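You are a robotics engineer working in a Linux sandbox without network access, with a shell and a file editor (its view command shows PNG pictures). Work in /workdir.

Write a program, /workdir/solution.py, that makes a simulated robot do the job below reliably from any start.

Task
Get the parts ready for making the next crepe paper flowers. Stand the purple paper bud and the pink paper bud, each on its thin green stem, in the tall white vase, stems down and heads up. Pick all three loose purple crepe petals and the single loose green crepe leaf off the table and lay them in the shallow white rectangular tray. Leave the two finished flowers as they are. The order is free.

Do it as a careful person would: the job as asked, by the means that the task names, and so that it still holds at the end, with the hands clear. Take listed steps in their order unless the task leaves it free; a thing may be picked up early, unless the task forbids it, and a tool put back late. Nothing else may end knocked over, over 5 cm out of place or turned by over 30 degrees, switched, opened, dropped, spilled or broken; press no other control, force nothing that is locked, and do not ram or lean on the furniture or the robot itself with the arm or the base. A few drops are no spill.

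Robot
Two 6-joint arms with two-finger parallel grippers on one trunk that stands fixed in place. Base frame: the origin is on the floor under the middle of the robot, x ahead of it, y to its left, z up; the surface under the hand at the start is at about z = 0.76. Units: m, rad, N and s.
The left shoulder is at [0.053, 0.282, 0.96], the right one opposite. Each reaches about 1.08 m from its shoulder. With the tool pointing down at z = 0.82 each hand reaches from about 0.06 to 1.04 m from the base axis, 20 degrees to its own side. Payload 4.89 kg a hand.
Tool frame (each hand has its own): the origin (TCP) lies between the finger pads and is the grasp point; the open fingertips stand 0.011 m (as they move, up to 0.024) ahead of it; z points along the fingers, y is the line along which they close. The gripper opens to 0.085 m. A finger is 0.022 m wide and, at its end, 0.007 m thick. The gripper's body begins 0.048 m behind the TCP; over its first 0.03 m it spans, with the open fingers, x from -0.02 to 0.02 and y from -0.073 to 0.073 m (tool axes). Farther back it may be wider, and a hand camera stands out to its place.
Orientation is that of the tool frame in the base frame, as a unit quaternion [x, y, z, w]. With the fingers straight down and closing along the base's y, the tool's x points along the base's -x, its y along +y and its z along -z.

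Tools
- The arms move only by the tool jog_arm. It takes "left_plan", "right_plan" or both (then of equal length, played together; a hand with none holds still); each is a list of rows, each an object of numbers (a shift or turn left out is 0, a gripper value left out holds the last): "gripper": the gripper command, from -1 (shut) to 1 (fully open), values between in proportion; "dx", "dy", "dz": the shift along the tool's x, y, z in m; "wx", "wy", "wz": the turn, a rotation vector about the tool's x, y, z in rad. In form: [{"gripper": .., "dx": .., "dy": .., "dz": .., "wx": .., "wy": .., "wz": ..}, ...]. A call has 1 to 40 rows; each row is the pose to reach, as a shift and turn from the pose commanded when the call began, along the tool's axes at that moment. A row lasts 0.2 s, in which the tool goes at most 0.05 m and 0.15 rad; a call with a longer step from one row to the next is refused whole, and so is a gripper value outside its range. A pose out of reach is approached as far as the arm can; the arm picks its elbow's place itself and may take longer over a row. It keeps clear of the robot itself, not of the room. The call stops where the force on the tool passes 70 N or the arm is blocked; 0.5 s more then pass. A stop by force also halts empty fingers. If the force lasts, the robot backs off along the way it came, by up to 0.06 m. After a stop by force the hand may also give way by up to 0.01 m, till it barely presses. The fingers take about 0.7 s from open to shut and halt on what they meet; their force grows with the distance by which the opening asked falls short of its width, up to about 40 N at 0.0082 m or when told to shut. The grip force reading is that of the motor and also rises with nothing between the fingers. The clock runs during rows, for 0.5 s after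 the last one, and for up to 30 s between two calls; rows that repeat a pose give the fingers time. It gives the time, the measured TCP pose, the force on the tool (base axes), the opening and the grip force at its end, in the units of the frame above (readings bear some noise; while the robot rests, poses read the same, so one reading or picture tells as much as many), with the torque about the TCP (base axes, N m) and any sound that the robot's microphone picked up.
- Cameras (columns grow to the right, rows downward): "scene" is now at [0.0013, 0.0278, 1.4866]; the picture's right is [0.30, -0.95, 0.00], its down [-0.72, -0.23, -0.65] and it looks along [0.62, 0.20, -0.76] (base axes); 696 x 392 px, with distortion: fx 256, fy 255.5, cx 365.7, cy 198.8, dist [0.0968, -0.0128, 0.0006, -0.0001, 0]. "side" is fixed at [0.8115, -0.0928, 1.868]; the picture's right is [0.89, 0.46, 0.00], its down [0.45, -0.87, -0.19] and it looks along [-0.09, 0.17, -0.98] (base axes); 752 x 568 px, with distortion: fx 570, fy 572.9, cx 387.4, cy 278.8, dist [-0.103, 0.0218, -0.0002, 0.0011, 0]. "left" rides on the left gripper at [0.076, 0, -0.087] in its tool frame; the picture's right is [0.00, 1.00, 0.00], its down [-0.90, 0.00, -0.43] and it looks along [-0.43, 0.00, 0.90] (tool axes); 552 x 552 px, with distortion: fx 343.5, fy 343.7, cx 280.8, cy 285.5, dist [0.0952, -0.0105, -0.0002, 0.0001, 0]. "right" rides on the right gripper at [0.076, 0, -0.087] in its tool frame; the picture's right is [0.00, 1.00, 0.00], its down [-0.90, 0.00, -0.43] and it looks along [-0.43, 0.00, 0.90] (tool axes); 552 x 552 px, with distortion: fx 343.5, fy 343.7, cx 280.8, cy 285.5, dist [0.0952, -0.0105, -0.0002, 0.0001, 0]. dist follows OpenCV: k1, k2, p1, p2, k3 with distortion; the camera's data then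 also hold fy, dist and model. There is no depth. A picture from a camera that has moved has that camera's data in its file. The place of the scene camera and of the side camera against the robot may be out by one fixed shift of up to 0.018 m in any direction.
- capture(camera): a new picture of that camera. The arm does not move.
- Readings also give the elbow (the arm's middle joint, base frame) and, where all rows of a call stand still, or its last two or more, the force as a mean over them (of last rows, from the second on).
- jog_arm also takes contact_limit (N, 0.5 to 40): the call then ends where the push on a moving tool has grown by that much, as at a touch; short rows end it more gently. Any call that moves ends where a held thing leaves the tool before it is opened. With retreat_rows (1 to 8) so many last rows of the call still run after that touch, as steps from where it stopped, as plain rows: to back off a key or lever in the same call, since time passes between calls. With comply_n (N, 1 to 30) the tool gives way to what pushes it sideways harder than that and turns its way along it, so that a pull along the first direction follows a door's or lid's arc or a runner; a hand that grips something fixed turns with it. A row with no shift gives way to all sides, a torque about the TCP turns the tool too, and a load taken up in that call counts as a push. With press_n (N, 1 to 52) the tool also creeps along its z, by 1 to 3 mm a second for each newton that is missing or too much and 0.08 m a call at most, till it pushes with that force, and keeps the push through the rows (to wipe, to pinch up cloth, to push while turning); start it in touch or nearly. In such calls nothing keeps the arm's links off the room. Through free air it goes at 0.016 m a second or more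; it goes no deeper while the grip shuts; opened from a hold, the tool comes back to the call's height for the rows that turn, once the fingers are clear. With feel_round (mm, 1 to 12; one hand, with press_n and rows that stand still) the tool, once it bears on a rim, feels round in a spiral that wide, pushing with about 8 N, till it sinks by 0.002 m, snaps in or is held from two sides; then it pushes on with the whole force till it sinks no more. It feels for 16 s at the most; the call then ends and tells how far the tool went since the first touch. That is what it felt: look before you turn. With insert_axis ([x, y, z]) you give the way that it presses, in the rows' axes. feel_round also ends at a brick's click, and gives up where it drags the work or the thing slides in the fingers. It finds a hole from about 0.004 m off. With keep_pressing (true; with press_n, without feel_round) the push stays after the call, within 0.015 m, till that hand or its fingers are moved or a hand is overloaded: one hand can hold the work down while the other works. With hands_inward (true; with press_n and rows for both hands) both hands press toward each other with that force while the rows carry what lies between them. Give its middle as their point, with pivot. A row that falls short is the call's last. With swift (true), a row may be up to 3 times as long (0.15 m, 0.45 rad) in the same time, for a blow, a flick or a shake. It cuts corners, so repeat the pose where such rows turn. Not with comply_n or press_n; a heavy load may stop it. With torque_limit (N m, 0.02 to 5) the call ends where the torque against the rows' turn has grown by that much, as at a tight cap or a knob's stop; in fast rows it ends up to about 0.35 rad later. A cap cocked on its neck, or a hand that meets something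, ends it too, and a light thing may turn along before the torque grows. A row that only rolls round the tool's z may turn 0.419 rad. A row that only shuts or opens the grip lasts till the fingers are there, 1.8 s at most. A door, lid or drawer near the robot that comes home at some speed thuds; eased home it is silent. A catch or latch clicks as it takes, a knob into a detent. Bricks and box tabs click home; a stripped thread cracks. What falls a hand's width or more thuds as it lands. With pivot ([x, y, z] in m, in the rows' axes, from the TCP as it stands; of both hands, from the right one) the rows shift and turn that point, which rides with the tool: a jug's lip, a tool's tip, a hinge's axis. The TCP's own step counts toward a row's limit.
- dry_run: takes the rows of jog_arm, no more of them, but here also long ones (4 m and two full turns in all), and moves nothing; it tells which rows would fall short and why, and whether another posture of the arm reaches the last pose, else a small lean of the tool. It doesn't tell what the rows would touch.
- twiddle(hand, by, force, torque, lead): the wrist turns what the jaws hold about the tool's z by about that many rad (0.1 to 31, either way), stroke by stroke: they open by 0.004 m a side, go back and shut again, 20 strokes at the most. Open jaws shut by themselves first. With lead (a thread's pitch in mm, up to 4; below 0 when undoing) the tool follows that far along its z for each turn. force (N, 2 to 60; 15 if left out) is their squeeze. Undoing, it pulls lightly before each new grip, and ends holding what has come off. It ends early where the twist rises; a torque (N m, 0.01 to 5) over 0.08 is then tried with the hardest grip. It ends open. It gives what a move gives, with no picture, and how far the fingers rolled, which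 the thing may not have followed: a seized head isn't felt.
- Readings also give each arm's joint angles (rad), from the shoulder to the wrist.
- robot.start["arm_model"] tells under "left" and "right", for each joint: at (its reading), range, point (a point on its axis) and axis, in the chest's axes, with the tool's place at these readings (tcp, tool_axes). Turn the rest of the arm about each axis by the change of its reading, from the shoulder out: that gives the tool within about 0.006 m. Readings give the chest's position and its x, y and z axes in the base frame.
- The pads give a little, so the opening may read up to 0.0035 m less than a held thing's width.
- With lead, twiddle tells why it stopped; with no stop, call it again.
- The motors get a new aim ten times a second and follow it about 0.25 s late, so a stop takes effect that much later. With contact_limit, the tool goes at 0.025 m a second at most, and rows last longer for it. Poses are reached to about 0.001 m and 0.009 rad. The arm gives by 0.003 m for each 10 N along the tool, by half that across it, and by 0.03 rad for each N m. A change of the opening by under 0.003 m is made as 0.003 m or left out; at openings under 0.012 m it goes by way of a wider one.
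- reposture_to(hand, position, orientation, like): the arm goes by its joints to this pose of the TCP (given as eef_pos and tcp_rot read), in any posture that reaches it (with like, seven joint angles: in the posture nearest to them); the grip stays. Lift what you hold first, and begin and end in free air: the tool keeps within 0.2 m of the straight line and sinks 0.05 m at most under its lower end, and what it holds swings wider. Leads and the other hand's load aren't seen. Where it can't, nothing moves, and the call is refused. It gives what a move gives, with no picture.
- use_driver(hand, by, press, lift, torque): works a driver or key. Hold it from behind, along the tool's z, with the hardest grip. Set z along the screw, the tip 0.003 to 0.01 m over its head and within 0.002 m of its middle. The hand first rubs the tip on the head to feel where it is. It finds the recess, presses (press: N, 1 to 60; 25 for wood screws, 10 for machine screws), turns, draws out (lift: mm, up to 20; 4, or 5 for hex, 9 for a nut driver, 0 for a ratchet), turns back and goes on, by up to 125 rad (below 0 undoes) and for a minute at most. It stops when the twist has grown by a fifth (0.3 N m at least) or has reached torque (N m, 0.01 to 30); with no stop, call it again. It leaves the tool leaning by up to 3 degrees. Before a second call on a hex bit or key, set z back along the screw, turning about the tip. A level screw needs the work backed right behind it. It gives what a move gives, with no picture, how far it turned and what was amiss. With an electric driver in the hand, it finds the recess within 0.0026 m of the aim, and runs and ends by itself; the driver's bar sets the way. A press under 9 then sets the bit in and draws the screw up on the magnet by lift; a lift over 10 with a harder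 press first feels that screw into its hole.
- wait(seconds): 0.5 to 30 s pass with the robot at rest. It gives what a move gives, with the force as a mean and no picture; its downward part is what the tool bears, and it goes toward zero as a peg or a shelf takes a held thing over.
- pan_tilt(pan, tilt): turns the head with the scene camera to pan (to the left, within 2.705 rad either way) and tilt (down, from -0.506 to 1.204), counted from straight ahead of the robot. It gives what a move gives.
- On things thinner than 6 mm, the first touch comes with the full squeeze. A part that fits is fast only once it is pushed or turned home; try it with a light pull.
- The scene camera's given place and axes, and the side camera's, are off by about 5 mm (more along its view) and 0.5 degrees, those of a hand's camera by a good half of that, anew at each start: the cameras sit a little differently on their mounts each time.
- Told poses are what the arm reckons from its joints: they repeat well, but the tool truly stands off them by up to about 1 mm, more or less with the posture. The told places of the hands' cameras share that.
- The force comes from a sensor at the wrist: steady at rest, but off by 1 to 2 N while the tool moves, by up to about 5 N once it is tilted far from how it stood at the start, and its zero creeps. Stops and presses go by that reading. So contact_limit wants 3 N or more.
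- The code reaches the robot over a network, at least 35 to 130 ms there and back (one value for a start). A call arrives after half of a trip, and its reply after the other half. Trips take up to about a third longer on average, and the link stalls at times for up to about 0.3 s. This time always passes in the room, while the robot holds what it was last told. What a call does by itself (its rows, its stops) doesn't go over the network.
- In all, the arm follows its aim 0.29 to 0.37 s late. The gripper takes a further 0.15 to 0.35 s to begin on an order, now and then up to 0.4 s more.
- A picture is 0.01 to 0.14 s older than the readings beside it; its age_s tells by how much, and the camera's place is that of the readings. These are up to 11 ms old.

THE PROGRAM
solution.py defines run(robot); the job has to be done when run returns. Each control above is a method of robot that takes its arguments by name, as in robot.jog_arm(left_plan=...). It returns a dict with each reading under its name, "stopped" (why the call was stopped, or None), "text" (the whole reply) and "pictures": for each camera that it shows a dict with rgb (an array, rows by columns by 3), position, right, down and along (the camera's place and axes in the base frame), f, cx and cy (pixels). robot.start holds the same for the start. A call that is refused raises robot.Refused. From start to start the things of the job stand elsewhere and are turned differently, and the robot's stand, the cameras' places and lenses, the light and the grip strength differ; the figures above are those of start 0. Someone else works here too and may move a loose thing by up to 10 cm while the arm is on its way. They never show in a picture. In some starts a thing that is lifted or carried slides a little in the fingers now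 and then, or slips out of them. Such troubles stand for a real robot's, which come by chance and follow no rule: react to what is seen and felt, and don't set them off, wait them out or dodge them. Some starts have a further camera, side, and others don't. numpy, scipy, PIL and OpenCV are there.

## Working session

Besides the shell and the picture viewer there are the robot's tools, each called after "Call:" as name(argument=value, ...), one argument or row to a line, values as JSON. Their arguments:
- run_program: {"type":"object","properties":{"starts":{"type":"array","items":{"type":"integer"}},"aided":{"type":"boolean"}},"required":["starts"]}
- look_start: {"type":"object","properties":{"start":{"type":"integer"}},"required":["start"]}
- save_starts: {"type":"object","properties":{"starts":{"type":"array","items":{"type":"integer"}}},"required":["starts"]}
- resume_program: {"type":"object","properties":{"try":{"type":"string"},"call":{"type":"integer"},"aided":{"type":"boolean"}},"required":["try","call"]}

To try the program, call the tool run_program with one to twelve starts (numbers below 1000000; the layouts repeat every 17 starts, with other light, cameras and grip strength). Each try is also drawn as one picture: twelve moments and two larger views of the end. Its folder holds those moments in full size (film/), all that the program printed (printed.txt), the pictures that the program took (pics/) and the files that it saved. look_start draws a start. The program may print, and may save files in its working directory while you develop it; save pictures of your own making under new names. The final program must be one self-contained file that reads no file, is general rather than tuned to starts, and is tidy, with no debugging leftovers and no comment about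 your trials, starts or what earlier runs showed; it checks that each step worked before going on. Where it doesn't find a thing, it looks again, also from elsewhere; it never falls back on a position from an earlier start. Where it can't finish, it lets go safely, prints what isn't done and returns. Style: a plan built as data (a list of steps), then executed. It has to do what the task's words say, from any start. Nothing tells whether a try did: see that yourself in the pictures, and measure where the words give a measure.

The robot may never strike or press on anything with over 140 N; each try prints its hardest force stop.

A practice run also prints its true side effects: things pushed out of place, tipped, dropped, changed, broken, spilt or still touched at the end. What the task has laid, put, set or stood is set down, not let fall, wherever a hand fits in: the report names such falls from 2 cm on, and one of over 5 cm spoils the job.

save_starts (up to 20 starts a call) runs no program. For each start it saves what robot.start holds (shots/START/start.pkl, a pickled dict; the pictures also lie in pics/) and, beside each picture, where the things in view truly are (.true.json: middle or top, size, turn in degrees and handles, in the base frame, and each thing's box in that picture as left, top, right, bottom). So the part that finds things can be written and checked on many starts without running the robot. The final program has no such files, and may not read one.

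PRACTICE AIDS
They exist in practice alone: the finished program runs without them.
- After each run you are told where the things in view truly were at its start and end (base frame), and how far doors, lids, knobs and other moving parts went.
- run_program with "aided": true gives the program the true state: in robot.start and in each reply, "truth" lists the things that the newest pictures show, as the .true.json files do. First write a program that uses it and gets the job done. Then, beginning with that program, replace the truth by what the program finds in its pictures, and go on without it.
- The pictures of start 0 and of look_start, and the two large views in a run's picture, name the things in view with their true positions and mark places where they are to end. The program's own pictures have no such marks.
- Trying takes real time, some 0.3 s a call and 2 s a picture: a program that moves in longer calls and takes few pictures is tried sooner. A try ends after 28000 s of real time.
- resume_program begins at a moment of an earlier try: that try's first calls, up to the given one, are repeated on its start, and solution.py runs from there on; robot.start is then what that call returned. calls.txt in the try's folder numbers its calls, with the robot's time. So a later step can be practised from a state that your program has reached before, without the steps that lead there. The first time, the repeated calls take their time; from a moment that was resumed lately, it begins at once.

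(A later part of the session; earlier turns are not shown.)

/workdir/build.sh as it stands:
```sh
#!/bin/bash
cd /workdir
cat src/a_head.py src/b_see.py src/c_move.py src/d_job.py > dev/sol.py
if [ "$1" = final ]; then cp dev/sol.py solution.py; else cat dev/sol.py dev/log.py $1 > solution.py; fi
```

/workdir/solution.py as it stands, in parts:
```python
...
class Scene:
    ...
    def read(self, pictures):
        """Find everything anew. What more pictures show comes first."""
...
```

```bash
cd /workdir && cat src/d_job.py; cat dev/log.py
```

```text
# ---------------------------------------------------------------- choosing grasps

def on_table(point, x, z, opening):
    """The tool pose whose fingertips just touch the table, with the fingers' line through a point."""
    tool = pose(point, x, z)
    tips = grid([-FINGER_HALF, FINGER_HALF], either_way(opening / 2 + FINGER_THICKNESS), [finger_reach(opening)])
    return backed_off(tool, (placed(tool, tips)[:, 2].min() - TABLE) / tool[2, 2])


def around(piece):
    """The opening with which the fingers come down beside a piece."""
    return piece.width + 0.014


def plan_squeeze(rig, hand, piece, clutter, need=0.004):
    """The pose in which upright fingers stand at both edges of a piece; None if there is no room."""
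    turns = np.array(list(product(either_way(0, 0.15), (0, np.pi))))
    poses = np.array([on_table(piece.middle, turned(piece.axis, UP, turn), -UP, around(piece))
                      for turn in turns.sum(axis=1)])
    room = rig.room_to_approach(hand, poses, around(piece), clutter)
    k = cheapest(5 * np.abs(turns[:, 0]) + 0.1 * rig.twist(hand, poses), room, need)
    return None if k is None else poses[k]


def plan_slide(rig, hand, piece, clutter):
    """Where the fingertips bear on a piece, and the shift that takes it to where it can be squeezed."""
    across = np.cross(UP, piece.axis)
    spots = [(0, 0)] + [(0, v) for v in either_way(0.22 * piece.width)] + [(u, 0) for u in either_way(0.22 * piece.length)]
    choices = np.array([(*spot, turn, lean) for spot, turn, lean in product(spots, compass(12), either_way(0, 0.2, 0.4))])
    poses = []
    for u, v, turn, lean in choices:
        x = turned(piece.axis, UP, turn)
        spot = piece.middle + u * piece.axis + v * across + np.sign(lean) * FINGER_HALF * x
        poses.append(on_table(spot, x, np.tan(lean) * x - UP, FINGERS_TOGETHER))
    poses = np.array(poses)
    costs = 15 * norm(choices[:, :2]) + 1.5 * np.abs(choices[:, 3]) + 0.1 * rig.twist(hand, poses)
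    at_start = rig.room_to_approach(hand, poses, FINGERS_TOGETHER, clutter)
    edge_room = lambda shift: clutter.room(balls(piece.outline + shift, 0.004))
    for far in (0.04, 0.06, 0.08, 0.11):
        options = []
        for shift in far * heading(compass(16)):
            moved = piece._replace(middle=piece.middle + shift)
            rubs = max(np.mean(edge_room(part * shift) < 0) for part in (0.33, 0.66, 1))
            if rubs > np.mean(edge_room(0) < 0) or plan_squeeze(rig, hand, moved, clutter, 0.014) is None:
                continue
            room = np.min([at_start, rig.room(hand, shifted(poses, shift / 2), FINGERS_TOGETHER, clutter, alone=True),
                           rig.room_to_approach(hand, shifted(poses, shift), FINGERS_TOGETHER, clutter)], axis=0)
            k = cheapest(costs, room, 0.002)
            if k is not None:
                options.append((costs[k] - 60 * min(room[k], 0.014) - 10 * min(edge_room(shift).min(), 0.05), k, shift))
        if options:
            _, k, shift = min(options, key=lambda option: option[0])
            return poses[k], shift
    raise Failed("there is no room to take the piece or to slide it clear")


def plan_laying(rig, hand, tray, count):
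    """The pose in which the held piece rests in the tray, beside so many others of its kind."""
    kind, slid = rig.loads[hand]
    paper = PAPERS[kind]
    spot = tray.middle + paper.shifts[count % len(paper.shifts)] * heading(tray.yaw)
    leans = np.vstack([np.zeros(3), 0.22 * heading(compass(4))])
    poses, costs = [], []
    for (rank, turn), flip, lean in product(enumerate(paper.turns), (0, np.pi), leans):
        axis = heading(tray.yaw + turn + flip)
        poses.append(shifted(on_table(spot - slid * axis, axis, lean - UP, paper.arch), (TRAY_FLOOR + 0.004) * UP))
        costs.append(0.5 * abs(np.sin(turn) - np.sin(paper.turns[0])) + 0.05 * rank + 6 * norm(lean))
    poses = np.array(poses)
    turning = angle_between(poses[:, :3, 0], rig.pose(hand)[:3, 0])
    room = rig.room_to_approach(hand, poses, paper.width + 0.006)
    k = cheapest(np.array(costs) + 0.1 * rig.twist(hand, poses) + 0.2 * turning, room, 0.005)
    if k is None:
        raise Failed("there is no room for the hand at the tray")
    return poses[k]


def plan_stem_grasp(rig, hand, bud, clutter):
    """The pose in which the fingertips stand on the table astride a stem, the camera toward its end."""
    choices = np.array(list(product((0.118, 0.1, 0.08, 0.06), either_way(0, 0.09, 0.18, 0.27, 0.36), either_way(0, 0.25))))
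    axis = unit(level(bud.axis))
    poses = np.array([on_table(on_bud(bud, along), -axis, turned(np.tan(pitch) * axis - UP, axis, roll), AROUND_STEM)
                      for along, roll, pitch in choices])
    room = rig.room_to_approach(hand, poses, AROUND_STEM, clutter)
    k = cheapest(np.abs(choices - choices[0]) @ [10, 4, 5], room, 0.004)
    return None if k is None else poses[k]


def grip_at(along, pitch, depth):
    """A bud in the tool frame, held at this point of its stem by fingers that slant toward the stem's end."""
    axis = -np.array([np.cos(pitch), 0.0, np.sin(pitch)])
    return Bud(depth * UP - along * axis, axis)


LOW_GRIP, HIGH_GRIP = grip_at(0.11, 0.0, 0.012), grip_at(0.17, np.pi / 4, 0.016)


def held_at(grip):
    """How far from the end of its stem a bud passes between the fingers."""
    return -grip.end[0] / grip.axis[0]


def holding(grip, bud, facing):
    """The tool pose that holds a bud so, with the fingers pointing this way round its stem."""
    return pose(bud.end, facing, bud.axis) @ np.linalg.inv(pose(grip.end, UP, grip.axis))


def grip_seen(tool, bud):
    """A bud in the frame of the tool that holds it, midway between the fingers."""
    end, axis = bud_in(np.linalg.inv(tool), bud)
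    return Bud(end * [1, 0, 1], unit(axis * [1, 0, 1]))


def plan_handover(rig, giver, new_grip):
    """The pose in which one hand offers its bud upright, and the way that the other hand faces to take it."""
    taker, grip = OTHER[giver], rig.loads[giver].grip
    places = grid([0.62, 0.55, 0.69], either_way(0, 0.08, 0.16), TABLE + np.array([0.29, 0.25, 0.34]))
    facings = {hand: heading(-SIDE[hand] * 0.96) for hand in HANDS}
    offers = holding(grip, Bud(places, UP), facings[giver])
    takes = holding(new_grip, Bud(places, UP), facings[taker])
    room = np.min([rig.room(hand, backed_off(poses, back), WIDE, slack=0.05, alone=True)
                   for hand, poses in ((giver, offers), (taker, takes)) for back in (0, 0.13)], axis=0)
    nearest = np.minimum(span(places - rig.scene.vase), span(places - rig.scene.tray.middle))
    k = cheapest(2 * norm(places - places[0]) - 5 * np.minimum(nearest, 0.18), room, 0.02)
    if k is None:
        raise Failed("there is no room to pass the bud from hand to hand")
    return offers[k], facings[taker]


def sunk_in_vase(grip, vase, facing, side):
    """The bud leaning a little to one side, as deep in the vase as the fingers' room in the mouth allows."""
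    axis = unit(UP + 0.04 * facing + 0.07 * side * np.cross(UP, facing))
    mouth = vase + VASE_HEIGHT * UP
    depths, aheads = grid(VASE_HEIGHT - VASE_FLOOR - np.arange(0.002, 0.12, 0.002), np.arange(0, 0.009, 0.001)).T
    ends = mouth + np.outer(aheads, facing) - np.outer(depths, axis)
    rim = placed(np.linalg.inv(holding(grip, Bud(ends, axis), facing)), mouth + VASE_MOUTH * heading(compass(72)))
    rim[..., :2] = np.abs(rim[..., :2])
    room = norm(np.maximum(rim - [FINGER_HALF, OFF_STEM / 2 + FINGER_THICKNESS, FINGER_REACH], 0)).min(axis=1)
    return Bud(ends[np.argmax(depths + 10 * np.minimum(room, 0.0045) + 0.1 * np.minimum(room, 0.01))], axis)


def over_vase(bud, depth):
    """A bud that stands in the vase, drawn out along its stem till its end is so far below the rim."""
    return Bud(on_bud(bud, (TABLE + VASE_HEIGHT - depth - bud.end[2]) / bud.axis[2]), bud.axis)


def plan_insertion(rig, hand, grip):
    """The way to face and the side to lean to, away from a bud that is in the vase already; None if out of reach."""
    scene, options = rig.scene, []
    straight = bearing(scene.vase - rig.arms[hand].base)
    for turn, side in product(either_way(0, 0.25, 0.5, 0.75, 1.0), (1, -1)):
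        facing = heading(straight + turn)
        bud = sunk_in_vase(grip, scene.vase, facing, side)
        low, high = holding(grip, bud, facing), holding(grip, over_vase(bud, -0.025), facing)
        stand_off = shifted(high, -0.14 * facing)
        links, reached = rig.arms[hand].links(np.array([low, backed_off(low, APPROACH), high, stand_off]))
        if not reached.all() or scene.room(links).min() < 0.02:
            continue
        own = np.vstack([hand_balls(OFF_STEM), load_balls(Load("purple bud", grip))])
        own = np.vstack([balls_in(tool, own) for tool in (low, shifted(low, 0.04 * UP))])
        gap = min([np.min(norm(own[:, :3] - scene.vase - head) - own[:, 3]) - HEAD_RADIUS
                   for head in scene.heads.values()] + [0.008])
        options.append((abs(turn + 0.3 * SIDE[hand]) - 80 * gap, facing, side))
    return min(options, key=lambda option: option[0])[1:] if options else None


# ---------------------------------------------------------------- the job

class Job:
    """The steps of the plan. Each looks before it acts, checks what it did, and raises Failed if that is amiss."""

    def __init__(self, robot):
        self.scene = Scene()
        self.rig = Rig(robot, self.scene)
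        self.laid = Counter()
        self.troubles = []
        self.surveyed = False

    # Finding things

    def survey(self, wanted=None):
        """Look over the table, and from further places till the vase, the tray and a wanted thing are found."""
        scene, rig = self.scene, self.rig
        pictures = [rig.look_down(hand, np.array([[x, y, TABLE]]), 0.55) for hand, x, y in SURVEY]
        scene.read(pictures)
        for hand, x, y in SEARCH:
            if scene.vase is not None and scene.tray is not None and (wanted is None or scene.loose[wanted]):
                break
            rig.park(OTHER[hand])
            pictures.append(rig.look_down(hand, np.array([[x, y, TABLE]]), 0.48))
            scene.read(pictures)
        if scene.vase is None or scene.tray is None:
            raise Failed("the vase and the tray are not both to be seen")
        self.surveyed = True

    def true_up_camera(self, hand):
        """Find how far a camera sits off its told place: the tray seems to shift when the hand turns round."""
        if self.scene.tray is None:
            self.survey()
        self.surveyed = False
        self.rig.park(OTHER[hand])
        middles, axes = [], []
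        for roll in (-1.5, 1.5):
            self.look_at_tray(hand, 0.36, [roll])
            middles.append(self.scene.tray.middle[:2])
            axes.append(self.rig.pose(hand)[:2, :2])
        error = np.linalg.solve(axes[0] - axes[1], middles[1] - middles[0])
        if norm(error) > 0.013:
            raise Failed("the tray did not stay in its place")
        self.rig.camera_errors[hand][:2] += error

    def next_loose(self, kind):
        if not (self.surveyed and self.scene.loose[kind]):
            self.survey(kind)
        if not self.scene.loose[kind]:
            raise Failed(f"no loose {kind} is to be seen")
        loose = self.scene.loose[kind]
        thing = loose.pop(int(np.argmin([self.tries_at(thing) for thing in loose])))
        self.troubles.append(middle_of(thing))
        return thing

    def tries_at(self, thing):
        return sum(span(place - middle_of(thing)) < 0.03 for place in self.troubles)

    def find_again(self, picture, kind, thing, within):
        near = [found for found in find_loose(picture, kind)
                if span(middle_of(found) - middle_of(thing)) < within and not self.scene.is_laid(found)]
        return min(near, key=lambda found: span(middle_of(found) - middle_of(thing)), default=None)

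    def look_closer(self, hand, kind, thing):
        """A loose thing as it lies now, and what is round it."""
        targets = outline_of(thing)[::len(outline_of(thing)) // 8]
        picture = self.rig.look_down(hand, targets, 0.38, either_way(0, 1.2, 2.2))
        self.scene.follow_vase(picture)
        thing = self.find_again(picture, kind, thing, MOVED_AT_MOST)
        if thing is None:
            raise Failed(f"the {kind} is no longer where it was")
        own = thing.outline if kind in PAPERS else outline_of(thing)[:, None] + 0.005 * heading(compass(4))
        return thing, Clutter(picture, self.scene.tray, own.reshape(-1, 3))

    def land(self, hand, tool):
        """Bring the fingertips down on the table."""
        self.rig.move(hand, backed_off(tool, 0.016))
        below = backed_off(tool, -0.008)
        if self.rig.feel(hand, below) > 0.0125 and self.rig.feel(hand, below) > 0.016:
            raise Failed("the fingers met something above the table")

    def lift(self, hand):
        self.rig.move(hand, backed_off(self.rig.pose(hand), APPROACH), pace=0.02)

    # Petals and the leaf

    def lay_in_tray(self, kind):
        piece = self.next_loose(kind)
        hands = sorted(HANDS, key=lambda hand: span(piece.middle - self.rig.arms[hand].base))
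        hand = hands[self.tries_at(piece) % 3 == 0]
        self.rig.park(OTHER[hand])
        self.take_piece(hand, kind, piece)
        self.lay_piece(hand, kind)
        self.laid[kind] += 1

    def take_piece(self, hand, kind, piece):
        rig = self.rig
        for _ in range(LOOKS):
            piece, clutter = self.look_closer(hand, kind, piece)
            tool, slide = plan_squeeze(rig, hand, piece, clutter), None
            if tool is None:
                tool, slide = plan_slide(rig, hand, piece, clutter)
            rig.travel(hand, backed_off(tool, APPROACH), around(piece))
            closer = self.find_again(rig.see(hand), kind, piece, 0.012)
            if closer is None:
                continue
            tool = shifted(tool, closer.middle - piece.middle)
            if slide is None:
                return self.squeeze(hand, kind, tool)
            self.slide(hand, tool, slide)
            piece = piece._replace(middle=piece.middle + slide, outline=piece.outline + slide)
        raise Failed(f"the {kind} does not come to lie where it can be taken")

    def slide(self, hand, tool, shift):
        self.rig.set_jaws(hand, FINGERS_TOGETHER)
        self.land(hand, tool)
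        start = self.rig.pose(hand)
        self.rig.move(hand, shifted(start, shift), pace=0.01, press_n=LIGHT_TOUCH, insert_axis=(-start[2, :3]).tolist())
        self.lift(hand)

    def squeeze(self, hand, kind, tool):
        self.land(hand, tool)
        self.rig.set_jaws(hand, PAPERS[kind].arch, stages=5, press_n=LIGHT_TOUCH)
        self.rig.loads[hand] = Load(kind, 0.0)
        self.lift(hand)
        self.check_piece(hand, self.rig.see(hand))

    def check_piece(self, hand, picture):
        kind = self.rig.loads[hand].kind
        slid = find_held_piece(picture, kind, self.rig.pose(hand))
< truncated lines 296-325 >
...l, plan_laying(rig, hand, scene.tray, self.laid[kind])
            if tray is not None and norm(origin(tool) - origin(aimed)) < 0.02 and tool[:3, 0] @ aimed[:3, 0] > 0.98:
                break
        else:
            raise Failed("the tray does not stay in view")
        spot = placed(tool, np.array([[rig.loads[hand].grip, 0.0, FINGER_REACH]]))[0]
        self.set_down(hand, tool, PAPERS[kind].width + 0.006)
        picture = self.look_at_tray(hand)
        patch = at_height(spot, TABLE + TRAY_FLOOR) + grid(steps(0.02, 0.005), steps(0.02, 0.005), [0.0])
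        if picture.sample(picture.masks[PAPERS[kind].colour], patch).mean() < 0.25 or not in_tray(scene.tray, spot):
            raise Failed(f"the {kind} is not to be seen in the tray")

    def set_down(self, hand, tool, opening):
        """Lower a load till it is down or the hand touches, let go, and draw back."""
        rig = self.rig
        rig.move(hand, backed_off(tool, 0.02))
        if rig.feel(hand, tool) > 0.003:
            rig.move(hand, backed_off(rig.pose(hand), 0.003))
        rig.set_jaws(hand, opening, stages=2)
        rig.loads[hand] = None
        self.lift(hand)

    # Buds

    def stand_in_vase(self, kind):
        rig = self.rig
        bud = self.next_loose(kind)
        hand = min(HANDS, key=lambda hand: max(span(middle_of(bud) - rig.arms[hand].base),
                                               span(self.scene.vase - rig.arms[OTHER[hand]].base)))
        hand = self.take_bud(hand, kind, bud)
        for _ in range(LOOKS):
            hand = self.pass_bud(hand)
            if held_at(rig.loads[hand].grip) > 0.14 and self.insert_bud(hand):
                return self.check_vase(kind)
        raise Failed(f"the {kind} does not stay in a grip that lets it reach the bottom of the vase")

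    def take_bud(self, hand, kind, bud):
        """Pick a bud up by its stem, with this hand if it can. Returns the hand that holds it."""
        rig = self.rig
        for _ in range(LOOKS):
            rig.park(OTHER[hand])
            bud, clutter = self.look_closer(hand, kind, bud)
            tool = plan_stem_grasp(rig, hand, bud, clutter)
            if tool is None:
                hand = OTHER[hand]
                continue
            rig.travel(hand, backed_off(tool, APPROACH), WIDE)
            closer = self.find_again(rig.see(hand), kind, bud, 0.012)
            if closer is None:
                continue
            along = held_at(grip_seen(tool, bud))
            tool = shifted(tool, level(on_bud(closer, along) - on_bud(bud, along)))
            rig.set_jaws(hand, AROUND_STEM)
            self.land(hand, tool)
            rig.set_jaws(hand, 0.0)
            rig.loads[hand] = Load(kind, grip_seen(rig.pose(hand), closer))
            self.check_stem(hand)
            self.lift(hand)
            self.check_stem(hand)
            return hand
        raise Failed(f"neither hand gets at the stem of the {kind}")

    def holds_stem(self, hand):
        return 1.3 * STEM_RADIUS < self.rig.opening(hand) < 5 * STEM_RADIUS

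    def check_stem(self, hand):
        if not self.holds_stem(hand):
            raise Failed(f"the {hand} hand has no stem between its fingers")

    def measure_grip(self, hand, picture):
        """The bud in a hand, as the other hand's camera shows it."""
        self.check_stem(hand)
        kind, tool = self.rig.loads[hand].kind, self.rig.pose(hand)
        for bud in find_buds(picture, kind, origin(tool), tool[:3, 1]):
            grip = grip_seen(tool, bud)
            if norm(np.cross(grip.end - 0.013 * UP, grip.axis)) < 0.03:
                self.rig.loads[hand] = Load(kind, grip)
                return bud_in(tool, grip)
        raise Failed(f"the {kind} is not to be seen in the {hand} hand")

    def pass_bud(self, giver):
        """Pass the bud on: from low on its stem to just below its head, or back. Returns the hand that holds it."""
        rig, taker = self.rig, OTHER[giver]
        rig.park(taker)
        for _ in range(LOOKS):
            kind, grip = rig.loads[giver]
            new_grip = HIGH_GRIP if held_at(grip) < 0.135 else LOW_GRIP
            offer, facing = plan_handover(rig, giver, new_grip)
            rig.travel(giver, offer)
            rig.travel(taker, backed_off(holding(new_grip, bud_in(offer, grip), facing), 0.13), WIDE)
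            bud = self.measure_grip(giver, rig.see(taker))
            take = holding(new_grip, bud, facing)
            if bud.axis[2] > 0.97 and rig.arms[taker].links(take[None])[1][0]:
                break
            rig.park(taker)
        else:
            raise Failed("the bud does not stay upright in the fingers")
        rig.move(taker, backed_off(take, 0.08), 0.035)
        rig.move(taker, backed_off(take, 0.03))
        if rig.feel(taker, take) > 0.005 and rig.feel(taker, take) > 0.005:
            raise Failed("the hands met before the stem was between the fingers")
        rig.set_jaws(taker, 0.0)
        self.check_stem(taker)
        rig.set_jaws(giver, 0.03)
        rig.loads[giver], rig.loads[taker] = None, Load(kind, new_grip)
        rig.move(giver, backed_off(rig.pose(giver), 0.13))
        self.check_stem(taker)
        return taker

    def insert_bud(self, hand):
        """Lower the held bud into the vase and let go. False if it is held too low on its stem for that."""
        rig, scene, watcher = self.rig, self.scene, OTHER[hand]
        for _ in range(LOOKS):
            rig.park(watcher)
            way = plan_insertion(rig, hand, rig.loads[hand].grip)
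            if way is None:
                raise Failed(f"the {hand} hand does not reach over the vase")
            facing, side = way

            def tool_at(depth=None):
                grip = rig.loads[hand].grip
                bud = sunk_in_vase(grip, scene.vase, facing, side)
                return holding(grip, bud if depth is None else over_vase(bud, depth), facing)

            rig.travel(hand, shifted(tool_at(-0.025), -0.14 * facing))
            from_behind = rig.see(hand)
            if not self.vase_stays([from_behind]):
                continue
            rig.move(hand, tool_at(-0.025))
            turns = bearing(facing) - SIDE[watcher] * np.array([1.5, 1.35, 1.2, 1.05, 0.9, 1.7, 1.9])
            sights = unit(np.vstack([heading(turns) - slope * UP for slope in (0.7, 0.5, 0.95)]))
            head = on_bud(bud_in(rig.pose(hand), rig.loads[hand].grip), HEAD_MIDDLE + steps(0.012, 0.012))
            from_aside = rig.look(watcher, np.vstack([head, scene.vase + 0.1 * UP]), sights, 0.5, either_way(0, 0.6))
            self.measure_grip(hand, from_aside)
            if not (self.vase_stays([from_aside]) and self.vase_stays([from_behind, from_aside])):
                continue
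            if sunk_in_vase(rig.loads[hand].grip, scene.vase, facing, side).end[2] > TABLE + VASE_FLOOR + 0.017:
                return False
            rig.move(hand, tool_at(-0.015))
            left_to_go = rig.feel(hand, tool_at(0.05))
            bud = self.measure_grip(hand, rig.see(watcher))
            if left_to_go > 0.01 or span(over_vase(bud, 0.0).end - scene.vase) > VASE_MOUTH:
                rig.move(hand, tool_at(-0.025))
                continue
            rig.move(hand, tool_at(0.12), pace=0.015)
            if rig.feel(hand, tool_at()) > 0.008:
                rig.feel(hand, tool_at())
            self.check_stem(hand)
            rig.set_jaws(hand, OFF_STEM)
            rig.loads[hand] = None
            self.lift(hand)
            rig.set_jaws(hand, WIDE)
            return True
        raise Failed("the stem does not find the mouth of the vase")

    def vase_stays(self, pictures):
        """Find the vase in new pictures. False if it has to be approached anew."""
        before, found = self.scene.vase, find_vase(pictures, self.scene.vase)
        if found is None:
            return len(pictures) == 1
        self.scene.vase = found
        return span(found - before) < 0.02

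    def check_vase(self, kind):
        pictures = [self.rig.see(hand) for hand in HANDS]
        for other in (kind, *self.scene.heads):
            head = find_head(pictures, other, self.scene.vase)
            if head is not None:
                self.scene.heads[other] = head
        if kind not in self.scene.heads:
            raise Failed(f"the head of the {kind} is not to be seen over the vase")

    # Trying, and getting clear after a failure

    def attempt(self, step):
        for _ in range(TRIES_PER_STEP):
            try:
                getattr(self, step.action)(step.thing)
                return True
            except (Failed, self.rig.robot.Refused) as trouble:
                print(f"{step.thing}: {trouble}")
                self.surveyed = False
                self.get_clear()
        return False

    def get_clear(self):
        """Set down whatever the hands still hold, and bring them up and away."""
        for action in (self.draw_back, self.put_back, self.rig.park):
            for hand in sorted(HANDS, key=lambda hand: self.rig.loads[hand] is not None):
                try:
                    action(hand)
                except (Failed, self.rig.robot.Refused) as trouble:
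                    print(f"{hand} hand: {trouble}")

    def draw_back(self, hand):
        rig, load = self.rig, self.rig.loads[hand]
        if load and load.kind in BUDS and not self.holds_stem(hand):
            rig.loads[hand] = load = None
        if load is None and rig.opening(hand) < OFF_STEM - 0.002:
            rig.set_jaws(hand, OFF_STEM)
        tool = rig.pose(hand)
        if tool[2, 3] < TABLE + APPROACH or (load is None and rig.room(hand, tool[None])[0] < 0.01):
            self.lift(hand)
        if load and load.kind in PAPERS and find_held_piece(rig.see(hand), load.kind, rig.pose(hand)) is None:
            rig.loads[hand] = None

    def put_back(self, hand):
        """Lay a load on a bare part of the table."""
        rig, load = self.rig, self.rig.loads[hand]
        if load is None:
            return
        rig.park(hand)
        middle = np.array([0.66, 0.0, TABLE])
        clutter = Clutter(rig.look_down(OTHER[hand], middle[None], 0.6), self.scene.tray)
        rig.park(OTHER[hand])
        choices = grid(steps(0.16, 0.04), steps(0.28, 0.04), compass(8))
        spots, axes = middle + level(choices), heading(choices[:, 2])
        if load.kind in PAPERS:
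            poses = pose(spots + (FINGER_REACH + 0.003) * UP, axes, -UP)
        else:
            poses = holding(load.grip, Bud(spots - axes * BUD_LENGTH / 2 + HEAD_RADIUS * UP, axes), -UP)
        room = rig.room_to_approach(hand, poses, WIDE, clutter)
        k = cheapest(3 * span(choices) + 0.2 * rig.twist(hand, poses), room, 0.015)
        if k is None:
            raise Failed(f"there is no bare place for the {load.kind}")
        rig.travel(hand, backed_off(poses[k], APPROACH))
        self.set_down(hand, poses[k], PAPERS[load.kind].width + 0.006 if load.kind in PAPERS else 0.03)

    def left_to_do(self, failed):
        """The steps that do not hold, by a fresh look at the whole table."""
        try:
            self.survey()
        except (Failed, self.rig.robot.Refused) as trouble:
            print(trouble)
            return failed
        counts = Counter(failed) | Counter({step: len(self.scene.loose[step.thing]) for step in PLAN})
        return list(counts.elements())


def run(robot):
    job, to_do = Job(robot), PLAN
    for step in PREPARATION:
        job.attempt(step)
    for _ in range(ROUNDS):
        to_do = job.left_to_do([step for step in to_do if not job.attempt(step)])
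        if not to_do:
            break
    job.get_clear()
    for step in to_do:
        print(f"Not done: {step.action.replace('_', ' ')}: {step.thing}")
    if not to_do:
        print("The petals and the leaf lie in the tray, and both buds stand in the vase.")


# ---- dev logging
import functools, time, traceback
np.set_printoptions(precision=4, suppress=True, linewidth=200)
_LOG = []
_N = [0]
def _log(*a):
    if not _LOG: _LOG.append(open('log.txt', 'w'))
    print(*a, file=_LOG[0], flush=True)
def _short(v):
    if isinstance(v, Piece): return f'Piece({v.middle[:2]},{np.degrees(bearing(v.axis)):.0f}deg,{v.length*1000:.0f}x{v.width*1000:.0f})'
    if isinstance(v, Bud): return f'Bud({v.end},{v.axis})'
    if isinstance(v, np.ndarray) and v.shape == (4, 4): return f'Pose({v[:3,3]},x{v[:3,0].round(2)},z{v[:3,2].round(2)})'
    if isinstance(v, (tuple, list)) and not isinstance(v, Tray): return '[' + ', '.join(_short(x) for x in v[:6]) + ']'
    if isinstance(v, (Picture, Clutter, Rig, Job, Scene)): return '.'
    if isinstance(v, np.ndarray) and v.size > 9: return f'arr{v.shape}'
    return str(v)
def _wrap(f, name, pre):
    @functools.wraps(f)
    def g(*a, **k):
        if pre: _log('>>', name, _short(a))
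        t = time.process_time()
        r = f(*a, **k)
        if not pre or r is not None: _log('  =', name, _short(r), '(%.1fs)' % (time.process_time() - t))
        return r
    return g
for _n in ('plan_squeeze_', 'plan_slide', 'plan_laying', 'plan_stem_grasp', 'plan_handover', 'plan_insertion', 'find_vase', 'find_tray', 'find_head', 'find_held_piece', 'plan_x'):
    if _n in globals(): globals()[_n] = _wrap(globals()[_n], _n, False)
for _n, _f in list(vars(Job).items()):
    if callable(_f) and not _n.startswith('_') and _n not in ('holds_stem', 'check_stem', 'keep_tray'): setattr(Job, _n, _wrap(_f, _n, True))
class _Spy:
    def __init__(s, r): s.r = r; s.start = r.start; s.Refused = r.Refused
    def __getattr__(s, name):
        def call(**k):
            _N[0] += 1
            try: r = getattr(s.r, name)(**k)
            except s.Refused as e: _log('   REFUSED', e); raise
            if name == 'capture':
                _log('   #%d capture' % _N[0], k['camera'])
                for t in r.get('truth', []): _log('        truth', t['name'], t['centre'], {q: t[q] for q in ('yaw', 'tilt', 'lies_open', 'foot_top_z') if q in t})
            else:
                for h in HANDS:
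                    if h + '_plan' in k: _log('   #%d' % _N[0], h, len(k[h + '_plan']), 'rows', {q: v for q, v in k.items() if 'plan' not in q and q != 'insert_axis'} or '', 't', r['t'], r[h + '_eef_pos'], 'gap', r[h + '_finger_gap'], 'F', r[h + '_contact_force'], (r['stopped'] or '')[:150])
            if 'sound' in r and r['sound']: _log('      sound', r['sound'])
            return r
        return call
_run = run
class _Abort(Exception): pass
_F = [0]
_gc = Job.get_clear
def _get_clear(self):
    import sys
    e = sys.exc_info()[1]
    if e is not None:
        _log('!! FAILED', repr(e)); _F[0] += 1
        if _F[0] > _MAXF: raise _Abort()
    _gc(self)
Job.get_clear = _get_clear
_MAXF = 3
_tu = Job.true_up_camera
def _true_up(self, hand):
    _tu(self, hand); _log('  camera error', hand, self.rig.camera_errors[hand])
Job.true_up_camera = _true_up
def run(robot):
    try: _run(_Spy(robot))
    except _Abort: print('ABORT')
```

```bash
cd /workdir && sed -n 290,330p src/d_job.py; ./build.sh; python -c "import ast;ast.parse(open('solution.py').read())"; nproc; free -g
```

```text
        self.lift(hand)
        self.check_piece(hand, self.rig.see(hand))

    def check_piece(self, hand, picture):
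        kind = self.rig.loads[hand].kind
        slid = find_held_piece(picture, kind, self.rig.pose(hand))
        if slid is None:
            raise Failed(f"the {kind} is not between the fingers")
        self.rig.loads[hand] = Load(kind, slid)

    def look_at_tray(self, hand, distance=0.42, rolls=(0.0,)):
        picture = self.rig.look_down(hand, tray_rim(self.scene.tray)[0][::4], distance, rolls)
        tray = find_tray([picture], self.scene.tray.middle)
        if tray is None:
            raise Failed("the tray is no longer where it was")
        self.keep_tray(tray)
        self.scene.follow_vase(picture)
        return picture

    def keep_tray(self, tray):
        """Take a new place for the tray, with its ends told apart as before."""
        self.scene.tray = tray._replace(yaw=tray.yaw + np.pi * round((self.scene.tray.yaw - tray.yaw) / np.pi))

    def lay_piece(self, hand, kind):
        rig, scene = self.rig, self.scene
        tool = plan_laying(rig, hand, scene.tray, self.laid[kind])
        for _ in range(LOOKS):
            rig.travel(hand, backed_off(tool, APPROACH))
            picture = rig.see(hand)
            self.check_piece(hand, picture)
            tray = find_tray([picture], scene.tray.middle)
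            if tray is None:
                self.look_at_tray(hand)
            else:
                self.keep_tray(tray)
            aimed, tool = tool, plan_laying(rig, hand, scene.tray, self.laid[kind])
            if tray is not None and norm(origin(tool) - origin(aimed)) < 0.02 and tool[:3, 0] @ aimed[:3, 0] > 0.98:
                break
        else:
            raise Failed("the tray does not stay in view")
        spot = placed(tool, np.array([[rig.loads[hand].grip, 0.0, FINGER_REACH]]))[0]
2
               total        used        free      shared  buff/cache   available
Mem:               3           0           3           0           0           3
Swap:              0           0           0
```

Call:
run_program(
  starts=[0,1,2,14],
  aided=true,
)

```text
start 0: the program crashed; ended at 49 s after 28 calls; force stops 0; side effects: none; picture: runs/010_start0/film.png
truly, at the start (base frame, m): paper bud middle [0.934, 0.126, 0.767], turned -88.0 degrees; tall vase middle [0.99, -0.079, 0.855], turned -103.0 degrees; paper bud middle [0.975, 0.131, 0.767], turned -91.0 degrees; crepe petal middle [0.887, -0.214, 0.761], its own corners [[0.874, -0.189, 0.762], [0.868, -0.229, 0.762], [0.903, -0.233, 0.762], [0.905, -0.192, 0.762]], 100% lying open; petal tray middle [0.484, 0.07, 0.771], turned -147.0 degrees; crepe petal middle [0.717, 0.032, 0.761], its own corners [[0.691, 0.021, 0.762], [0.731, 0.011, 0.762], [0.737, 0.047, 0.762], [0.696, 0.052, 0.761]], 100% lying open; crepe petal middle [0.813, 0.156, 0.761], its own corners [[0.791, 0.138, 0.762], [0.831, 0.14, 0.762], [0.828, 0.175, 0.762], [0.788, 0.17, 0.761]], 100% lying open; crepe leaf middle [0.65, -0.25, 0.762], its own corners [[0.607, -0.264, 0.76], [0.681, -0.263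, 0.76], [0.68, -0.236, 0.766], [0.607, -0.24, 0.766]], 100% lying open
truly, at the end (base frame, m): paper bud middle [0.934, 0.126, 0.767], turned -88.0 degrees; tall vase middle [0.99, -0.079, 0.855], turned -103.0 degrees; paper bud middle [0.975, 0.131, 0.767], turned -91.0 degrees; crepe petal middle [0.887, -0.214, 0.761], its own corners [[0.874, -0.189, 0.762], [0.868, -0.229, 0.762], [0.903, -0.233, 0.762], [0.905, -0.192, 0.762]], 100% lying open; petal tray middle [0.484, 0.07, 0.771], turned -147.0 degrees; crepe petal middle [0.717, 0.032, 0.761], its own corners [[0.691, 0.021, 0.762], [0.731, 0.011, 0.762], [0.737, 0.047, 0.762], [0.696, 0.052, 0.761]], 100% lying open; crepe petal middle [0.813, 0.156, 0.761], its own corners [[0.791, 0.138, 0.762], [0.831, 0.14, 0.762], [0.828, 0.175, 0.762], [0.788, 0.17, 0.761]], 100% lying open; crepe leaf middle [0.65, -0.25, 0.762], its own corners [[0.607, -0.264, 0.76], [0.681, -0.263, 0.76], [0.68, -0.236, 0.766], [0.607, -0.24, 0.766]], 100% lying open; glue gun middle [0.863, -0.488, 0.821], turned -90.0 degrees
Traceback (most recent call last):
  File "solution.py", line 1462, in run
    try: _run(_Spy(robot))
         ~~~~^^^^^^^^^^^^^
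  File "solution.py", line 1389, in run
    to_do = job.left_to_do([step for step in to_do if not job.attempt(step)])
                                                          ~~~~~~~~~~~^^^^^^
  File "solution.py", line 1420, in g
    r = f(*a, **k)
  File "solution.py", line 1322, in attempt
    getattr(self, step.action)(step.thing)
    ~~~~~~~~~~~~~~~~~~~~~~~~~~^^^^^^^^^^^^
  File "solution.py", line 1420, in g
    r = f(*a, **k)
  File "solution.py", line 1075, in lay_in_tray
    hand = hands[self.tries_at(piece) % 3 == 0]
           ~~~~~^^^^^^^^^^^^^^^^^^^^^^^^^^^^^^^
TypeError: list indices must be integers or slices, not numpy.bool

start 1: the program crashed; ended at 47 s after 28 calls; force stops 0; side effects: none; picture: runs/010_start1/film.png
truly, at the start (base frame, m): paper bud middle [0.884, -0.024, 0.767], turned -88.0 degrees; tall vase middle [0.66, -0.251, 0.855], turned -66.0 degrees; paper bud middle [0.925, -0.019, 0.767], turned -91.0 degrees; crepe petal middle [0.837, -0.364, 0.761], its own corners [[0.824, -0.339, 0.762], [0.818, -0.379, 0.762], [0.853, -0.383, 0.762], [0.855, -0.342, 0.762]], 100% lying open; petal tray middle [0.537, 0.05, 0.771], turned -5.0 degrees; crepe petal middle [0.667, -0.118, 0.761], its own corners [[0.641, -0.13, 0.762], [0.681, -0.139, 0.762], [0.687, -0.103, 0.762], [0.646, -0.098, 0.761]], 100% lying open; crepe petal middle [0.763, 0.006, 0.761], its own corners [[0.741, -0.012, 0.762], [0.781, -0.011, 0.762], [0.778, 0.025, 0.762], [0.738, 0.02, 0.761]], 100% lying open; crepe leaf middle [0.6, -0.4, 0.762], its own corners [[0.557, -0.414, 0.76], [0.631, -0.414, 0.76], [0.63, -0.386, 0.766], [0.556, -0.39, 0.766]], 100% lying open
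truly, at the end (base frame, m): paper bud middle [0.884, -0.024, 0.767], turned -88.0 degrees; tall vase middle [0.66, -0.251, 0.855], turned -66.0 degrees; paper bud middle [0.925, -0.019, 0.767], turned -91.0 degrees; crepe petal middle [0.837, -0.364, 0.761], its own corners [[0.824, -0.339, 0.762], [0.818, -0.379, 0.762], [0.853, -0.383, 0.762], [0.855, -0.342, 0.762]], 100% lying open; petal tray middle [0.537, 0.05, 0.771], turned -5.0 degrees; crepe petal middle [0.667, -0.118, 0.761], its own corners [[0.641, -0.13, 0.762], [0.681, -0.139, 0.762], [0.687, -0.103, 0.762], [0.646, -0.098, 0.761]], 100% lying open; crepe petal middle [0.763, 0.006, 0.761], its own corners [[0.741, -0.012, 0.762], [0.781, -0.011, 0.762], [0.778, 0.025, 0.762], [0.738, 0.02, 0.761]], 100% lying open; crepe leaf middle [0.6, -0.4, 0.762], its own corners [[0.557, -0.414, 0.76], [0.631, -0.414, 0.76], [0.63, -0.386, 0.766], [0.556, -0.39, 0.766]], 100% lying open
Traceback (most recent call last):
  File "solution.py", line 1462, in run
    try: _run(_Spy(robot))
         ~~~~^^^^^^^^^^^^^
  File "solution.py", line 1389, in run
    to_do = job.left_to_do([step for step in to_do if not job.attempt(step)])
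                                                          ~~~~~~~~~~~^^^^^^
  File "solution.py", line 1420, in g
    r = f(*a, **k)
  File "solution.py", line 1322, in attempt
    getattr(self, step.action)(step.thing)
    ~~~~~~~~~~~~~~~~~~~~~~~~~~^^^^^^^^^^^^
  File "solution.py", line 1420, in g
    r = f(*a, **k)
  File "solution.py", line 1075, in lay_in_tray
    hand = hands[self.tries_at(piece) % 3 == 0]
           ~~~~~^^^^^^^^^^^^^^^^^^^^^^^^^^^^^^^
TypeError: list indices must be integers or slices, not numpy.bool

start 2: the program crashed; ended at 45 s after 28 calls; force stops 0; side effects: none; picture: runs/010_start2/film.png
truly, at the start (base frame, m): paper bud middle [0.884, 0.026, 0.767], turned -88.0 degrees; tall vase middle [0.735, -0.237, 0.855], turned -89.0 degrees; paper bud middle [0.925, 0.031, 0.767], turned -91.0 degrees; crepe petal middle [0.837, -0.314, 0.761], its own corners [[0.824, -0.289, 0.762], [0.818, -0.329, 0.762], [0.853, -0.333, 0.762], [0.855, -0.292, 0.762]], 100% lying open; petal tray middle [0.475, -0.082, 0.771], turned -18.0 degrees; crepe petal middle [0.667, -0.068, 0.761], its own corners [[0.641, -0.079, 0.762], [0.681, -0.089, 0.762], [0.687, -0.053, 0.762], [0.646, -0.048, 0.761]], 100% lying open; crepe petal middle [0.763, 0.056, 0.761], its own corners [[0.741, 0.038, 0.762], [0.781, 0.04, 0.762], [0.778, 0.075, 0.762], [0.738, 0.07, 0.761]], 100% lying open; crepe leaf middle [0.6, -0.35, 0.762], its own corners [[0.557, -0.364, 0.76], [0.631, -0.363, 0.76], [0.63, -0.336, 0.766], [0.557, -0.34, 0.766]], 100% lying open
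truly, at the end (base frame, m): paper bud middle [0.884, 0.026, 0.767], turned -88.0 degrees; tall vase middle [0.735, -0.237, 0.855], turned -89.0 degrees; paper bud middle [0.925, 0.031, 0.767], turned -91.0 degrees; crepe petal middle [0.837, -0.314, 0.761], its own corners [[0.824, -0.289, 0.762], [0.818, -0.329, 0.762], [0.853, -0.333, 0.762], [0.855, -0.292, 0.762]], 100% lying open; petal tray middle [0.475, -0.082, 0.771], turned -18.0 degrees; crepe petal middle [0.667, -0.068, 0.761], its own corners [[0.641, -0.079, 0.762], [0.681, -0.089, 0.762], [0.687, -0.053, 0.762], [0.646, -0.048, 0.761]], 100% lying open; crepe petal middle [0.763, 0.056, 0.761], its own corners [[0.741, 0.038, 0.762], [0.781, 0.04, 0.762], [0.778, 0.075, 0.762], [0.738, 0.07, 0.761]], 100% lying open; crepe leaf middle [0.6, -0.35, 0.762], its own corners [[0.557, -0.364, 0.76], [0.631, -0.363, 0.76], [0.63, -0.336, 0.766], [0.557, -0.34, 0.766]], 100% lying open; pink paper flower middle [1.025, -0.361, 0.792], turned -90.0 degrees
Traceback (most recent call last):
  File "solution.py", line 1462, in run
    try: _run(_Spy(robot))
         ~~~~^^^^^^^^^^^^^
  File "solution.py", line 1389, in run
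    to_do = job.left_to_do([step for step in to_do if not job.attempt(step)])
                                                          ~~~~~~~~~~~^^^^^^
  File "solution.py", line 1420, in g
    r = f(*a, **k)
  File "solution.py", line 1322, in attempt
    getattr(self, step.action)(step.thing)
    ~~~~~~~~~~~~~~~~~~~~~~~~~~^^^^^^^^^^^^
  File "solution.py", line 1420, in g
    r = f(*a, **k)
  File "solution.py", line 1075, in lay_in_tray
    hand = hands[self.tries_at(piece) % 3 == 0]
           ~~~~~^^^^^^^^^^^^^^^^^^^^^^^^^^^^^^^
TypeError: list indices must be integers or slices, not numpy.bool

start 14: the program crashed; ended at 48 s after 28 calls; force stops 0; side effects: none; picture: runs/010_start14/film.png
truly, at the start (base frame, m): paper bud middle [0.884, 0.076, 0.767], turned -88.0 degrees; tall vase middle [0.775, 0.021, 0.855], turned 171.0 degrees; paper bud middle [0.925, 0.081, 0.767], turned -91.0 degrees; crepe petal middle [0.837, -0.264, 0.761], its own corners [[0.824, -0.239, 0.762], [0.818, -0.279, 0.762], [0.853, -0.283, 0.762], [0.855, -0.242, 0.762]], 100% lying open; petal tray middle [0.521, -0.122, 0.771], turned -64.0 degrees; crepe petal middle [0.667, -0.018, 0.761], its own corners [[0.641, -0.029, 0.762], [0.681, -0.039, 0.762], [0.687, -0.003, 0.762], [0.646, 0.002, 0.761]], 100% lying open; crepe petal middle [0.763, 0.106, 0.761], its own corners [[0.741, 0.088, 0.762], [0.781, 0.09, 0.762], [0.778, 0.125, 0.762], [0.738, 0.12, 0.761]], 100% lying open; crepe leaf middle [0.6, -0.3, 0.762], its own corners [[0.557, -0.314, 0.76], [0.631, -0.313, 0.76], [0.63, -0.286, 0.766], [0.557, -0.29, 0.766]], 100% lying open
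truly, at the end (base frame, m): paper bud middle [0.884, 0.076, 0.767], turned -88.0 degrees; tall vase middle [0.775, 0.021, 0.855], turned 171.0 degrees; paper bud middle [0.925, 0.081, 0.767], turned -91.0 degrees; crepe petal middle [0.837, -0.264, 0.761], its own corners [[0.824, -0.239, 0.762], [0.818, -0.279, 0.762], [0.853, -0.283, 0.762], [0.855, -0.242, 0.762]], 100% lying open; petal tray middle [0.521, -0.122, 0.771], turned -64.0 degrees; crepe petal middle [0.667, -0.018, 0.761], its own corners [[0.641, -0.029, 0.762], [0.681, -0.039, 0.762], [0.687, -0.003, 0.762], [0.646, 0.002, 0.761]], 100% lying open; crepe petal middle [0.763, 0.106, 0.761], its own corners [[0.741, 0.088, 0.762], [0.781, 0.09, 0.762], [0.778, 0.125, 0.762], [0.738, 0.12, 0.761]], 100% lying open; crepe leaf middle [0.6, -0.3, 0.762], its own corners [[0.557, -0.314, 0.76], [0.631, -0.313, 0.76], [0.63, -0.286, 0.766], [0.557, -0.29, 0.766]], 100% lying open; pink paper flower middle [1.025, -0.311, 0.792], turned -90.0 degrees; magenta paper flower middle [1.006, -0.374, 0.793], turned -90.0 degrees
Traceback (most recent call last):
  File "solution.py", line 1462, in run
    try: _run(_Spy(robot))
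         ~~~~^^^^^^^^^^^^^
  File "solution.py", line 1389, in run
    to_do = job.left_to_do([step for step in to_do if not job.attempt(step)])
                                                          ~~~~~~~~~~~^^^^^^
  File "solution.py", line 1420, in g
    r = f(*a, **k)
  File "solution.py", line 1322, in attempt
    getattr(self, step.action)(step.thing)
    ~~~~~~~~~~~~~~~~~~~~~~~~~~^^^^^^^^^^^^
  File "solution.py", line 1420, in g
    r = f(*a, **k)
  File "solution.py", line 1075, in lay_in_tray
    hand = hands[self.tries_at(piece) % 3 == 0]
           ~~~~~^^^^^^^^^^^^^^^^^^^^^^^^^^^^^^^
TypeError: list indices must be integers or slices, not numpy.bool
```

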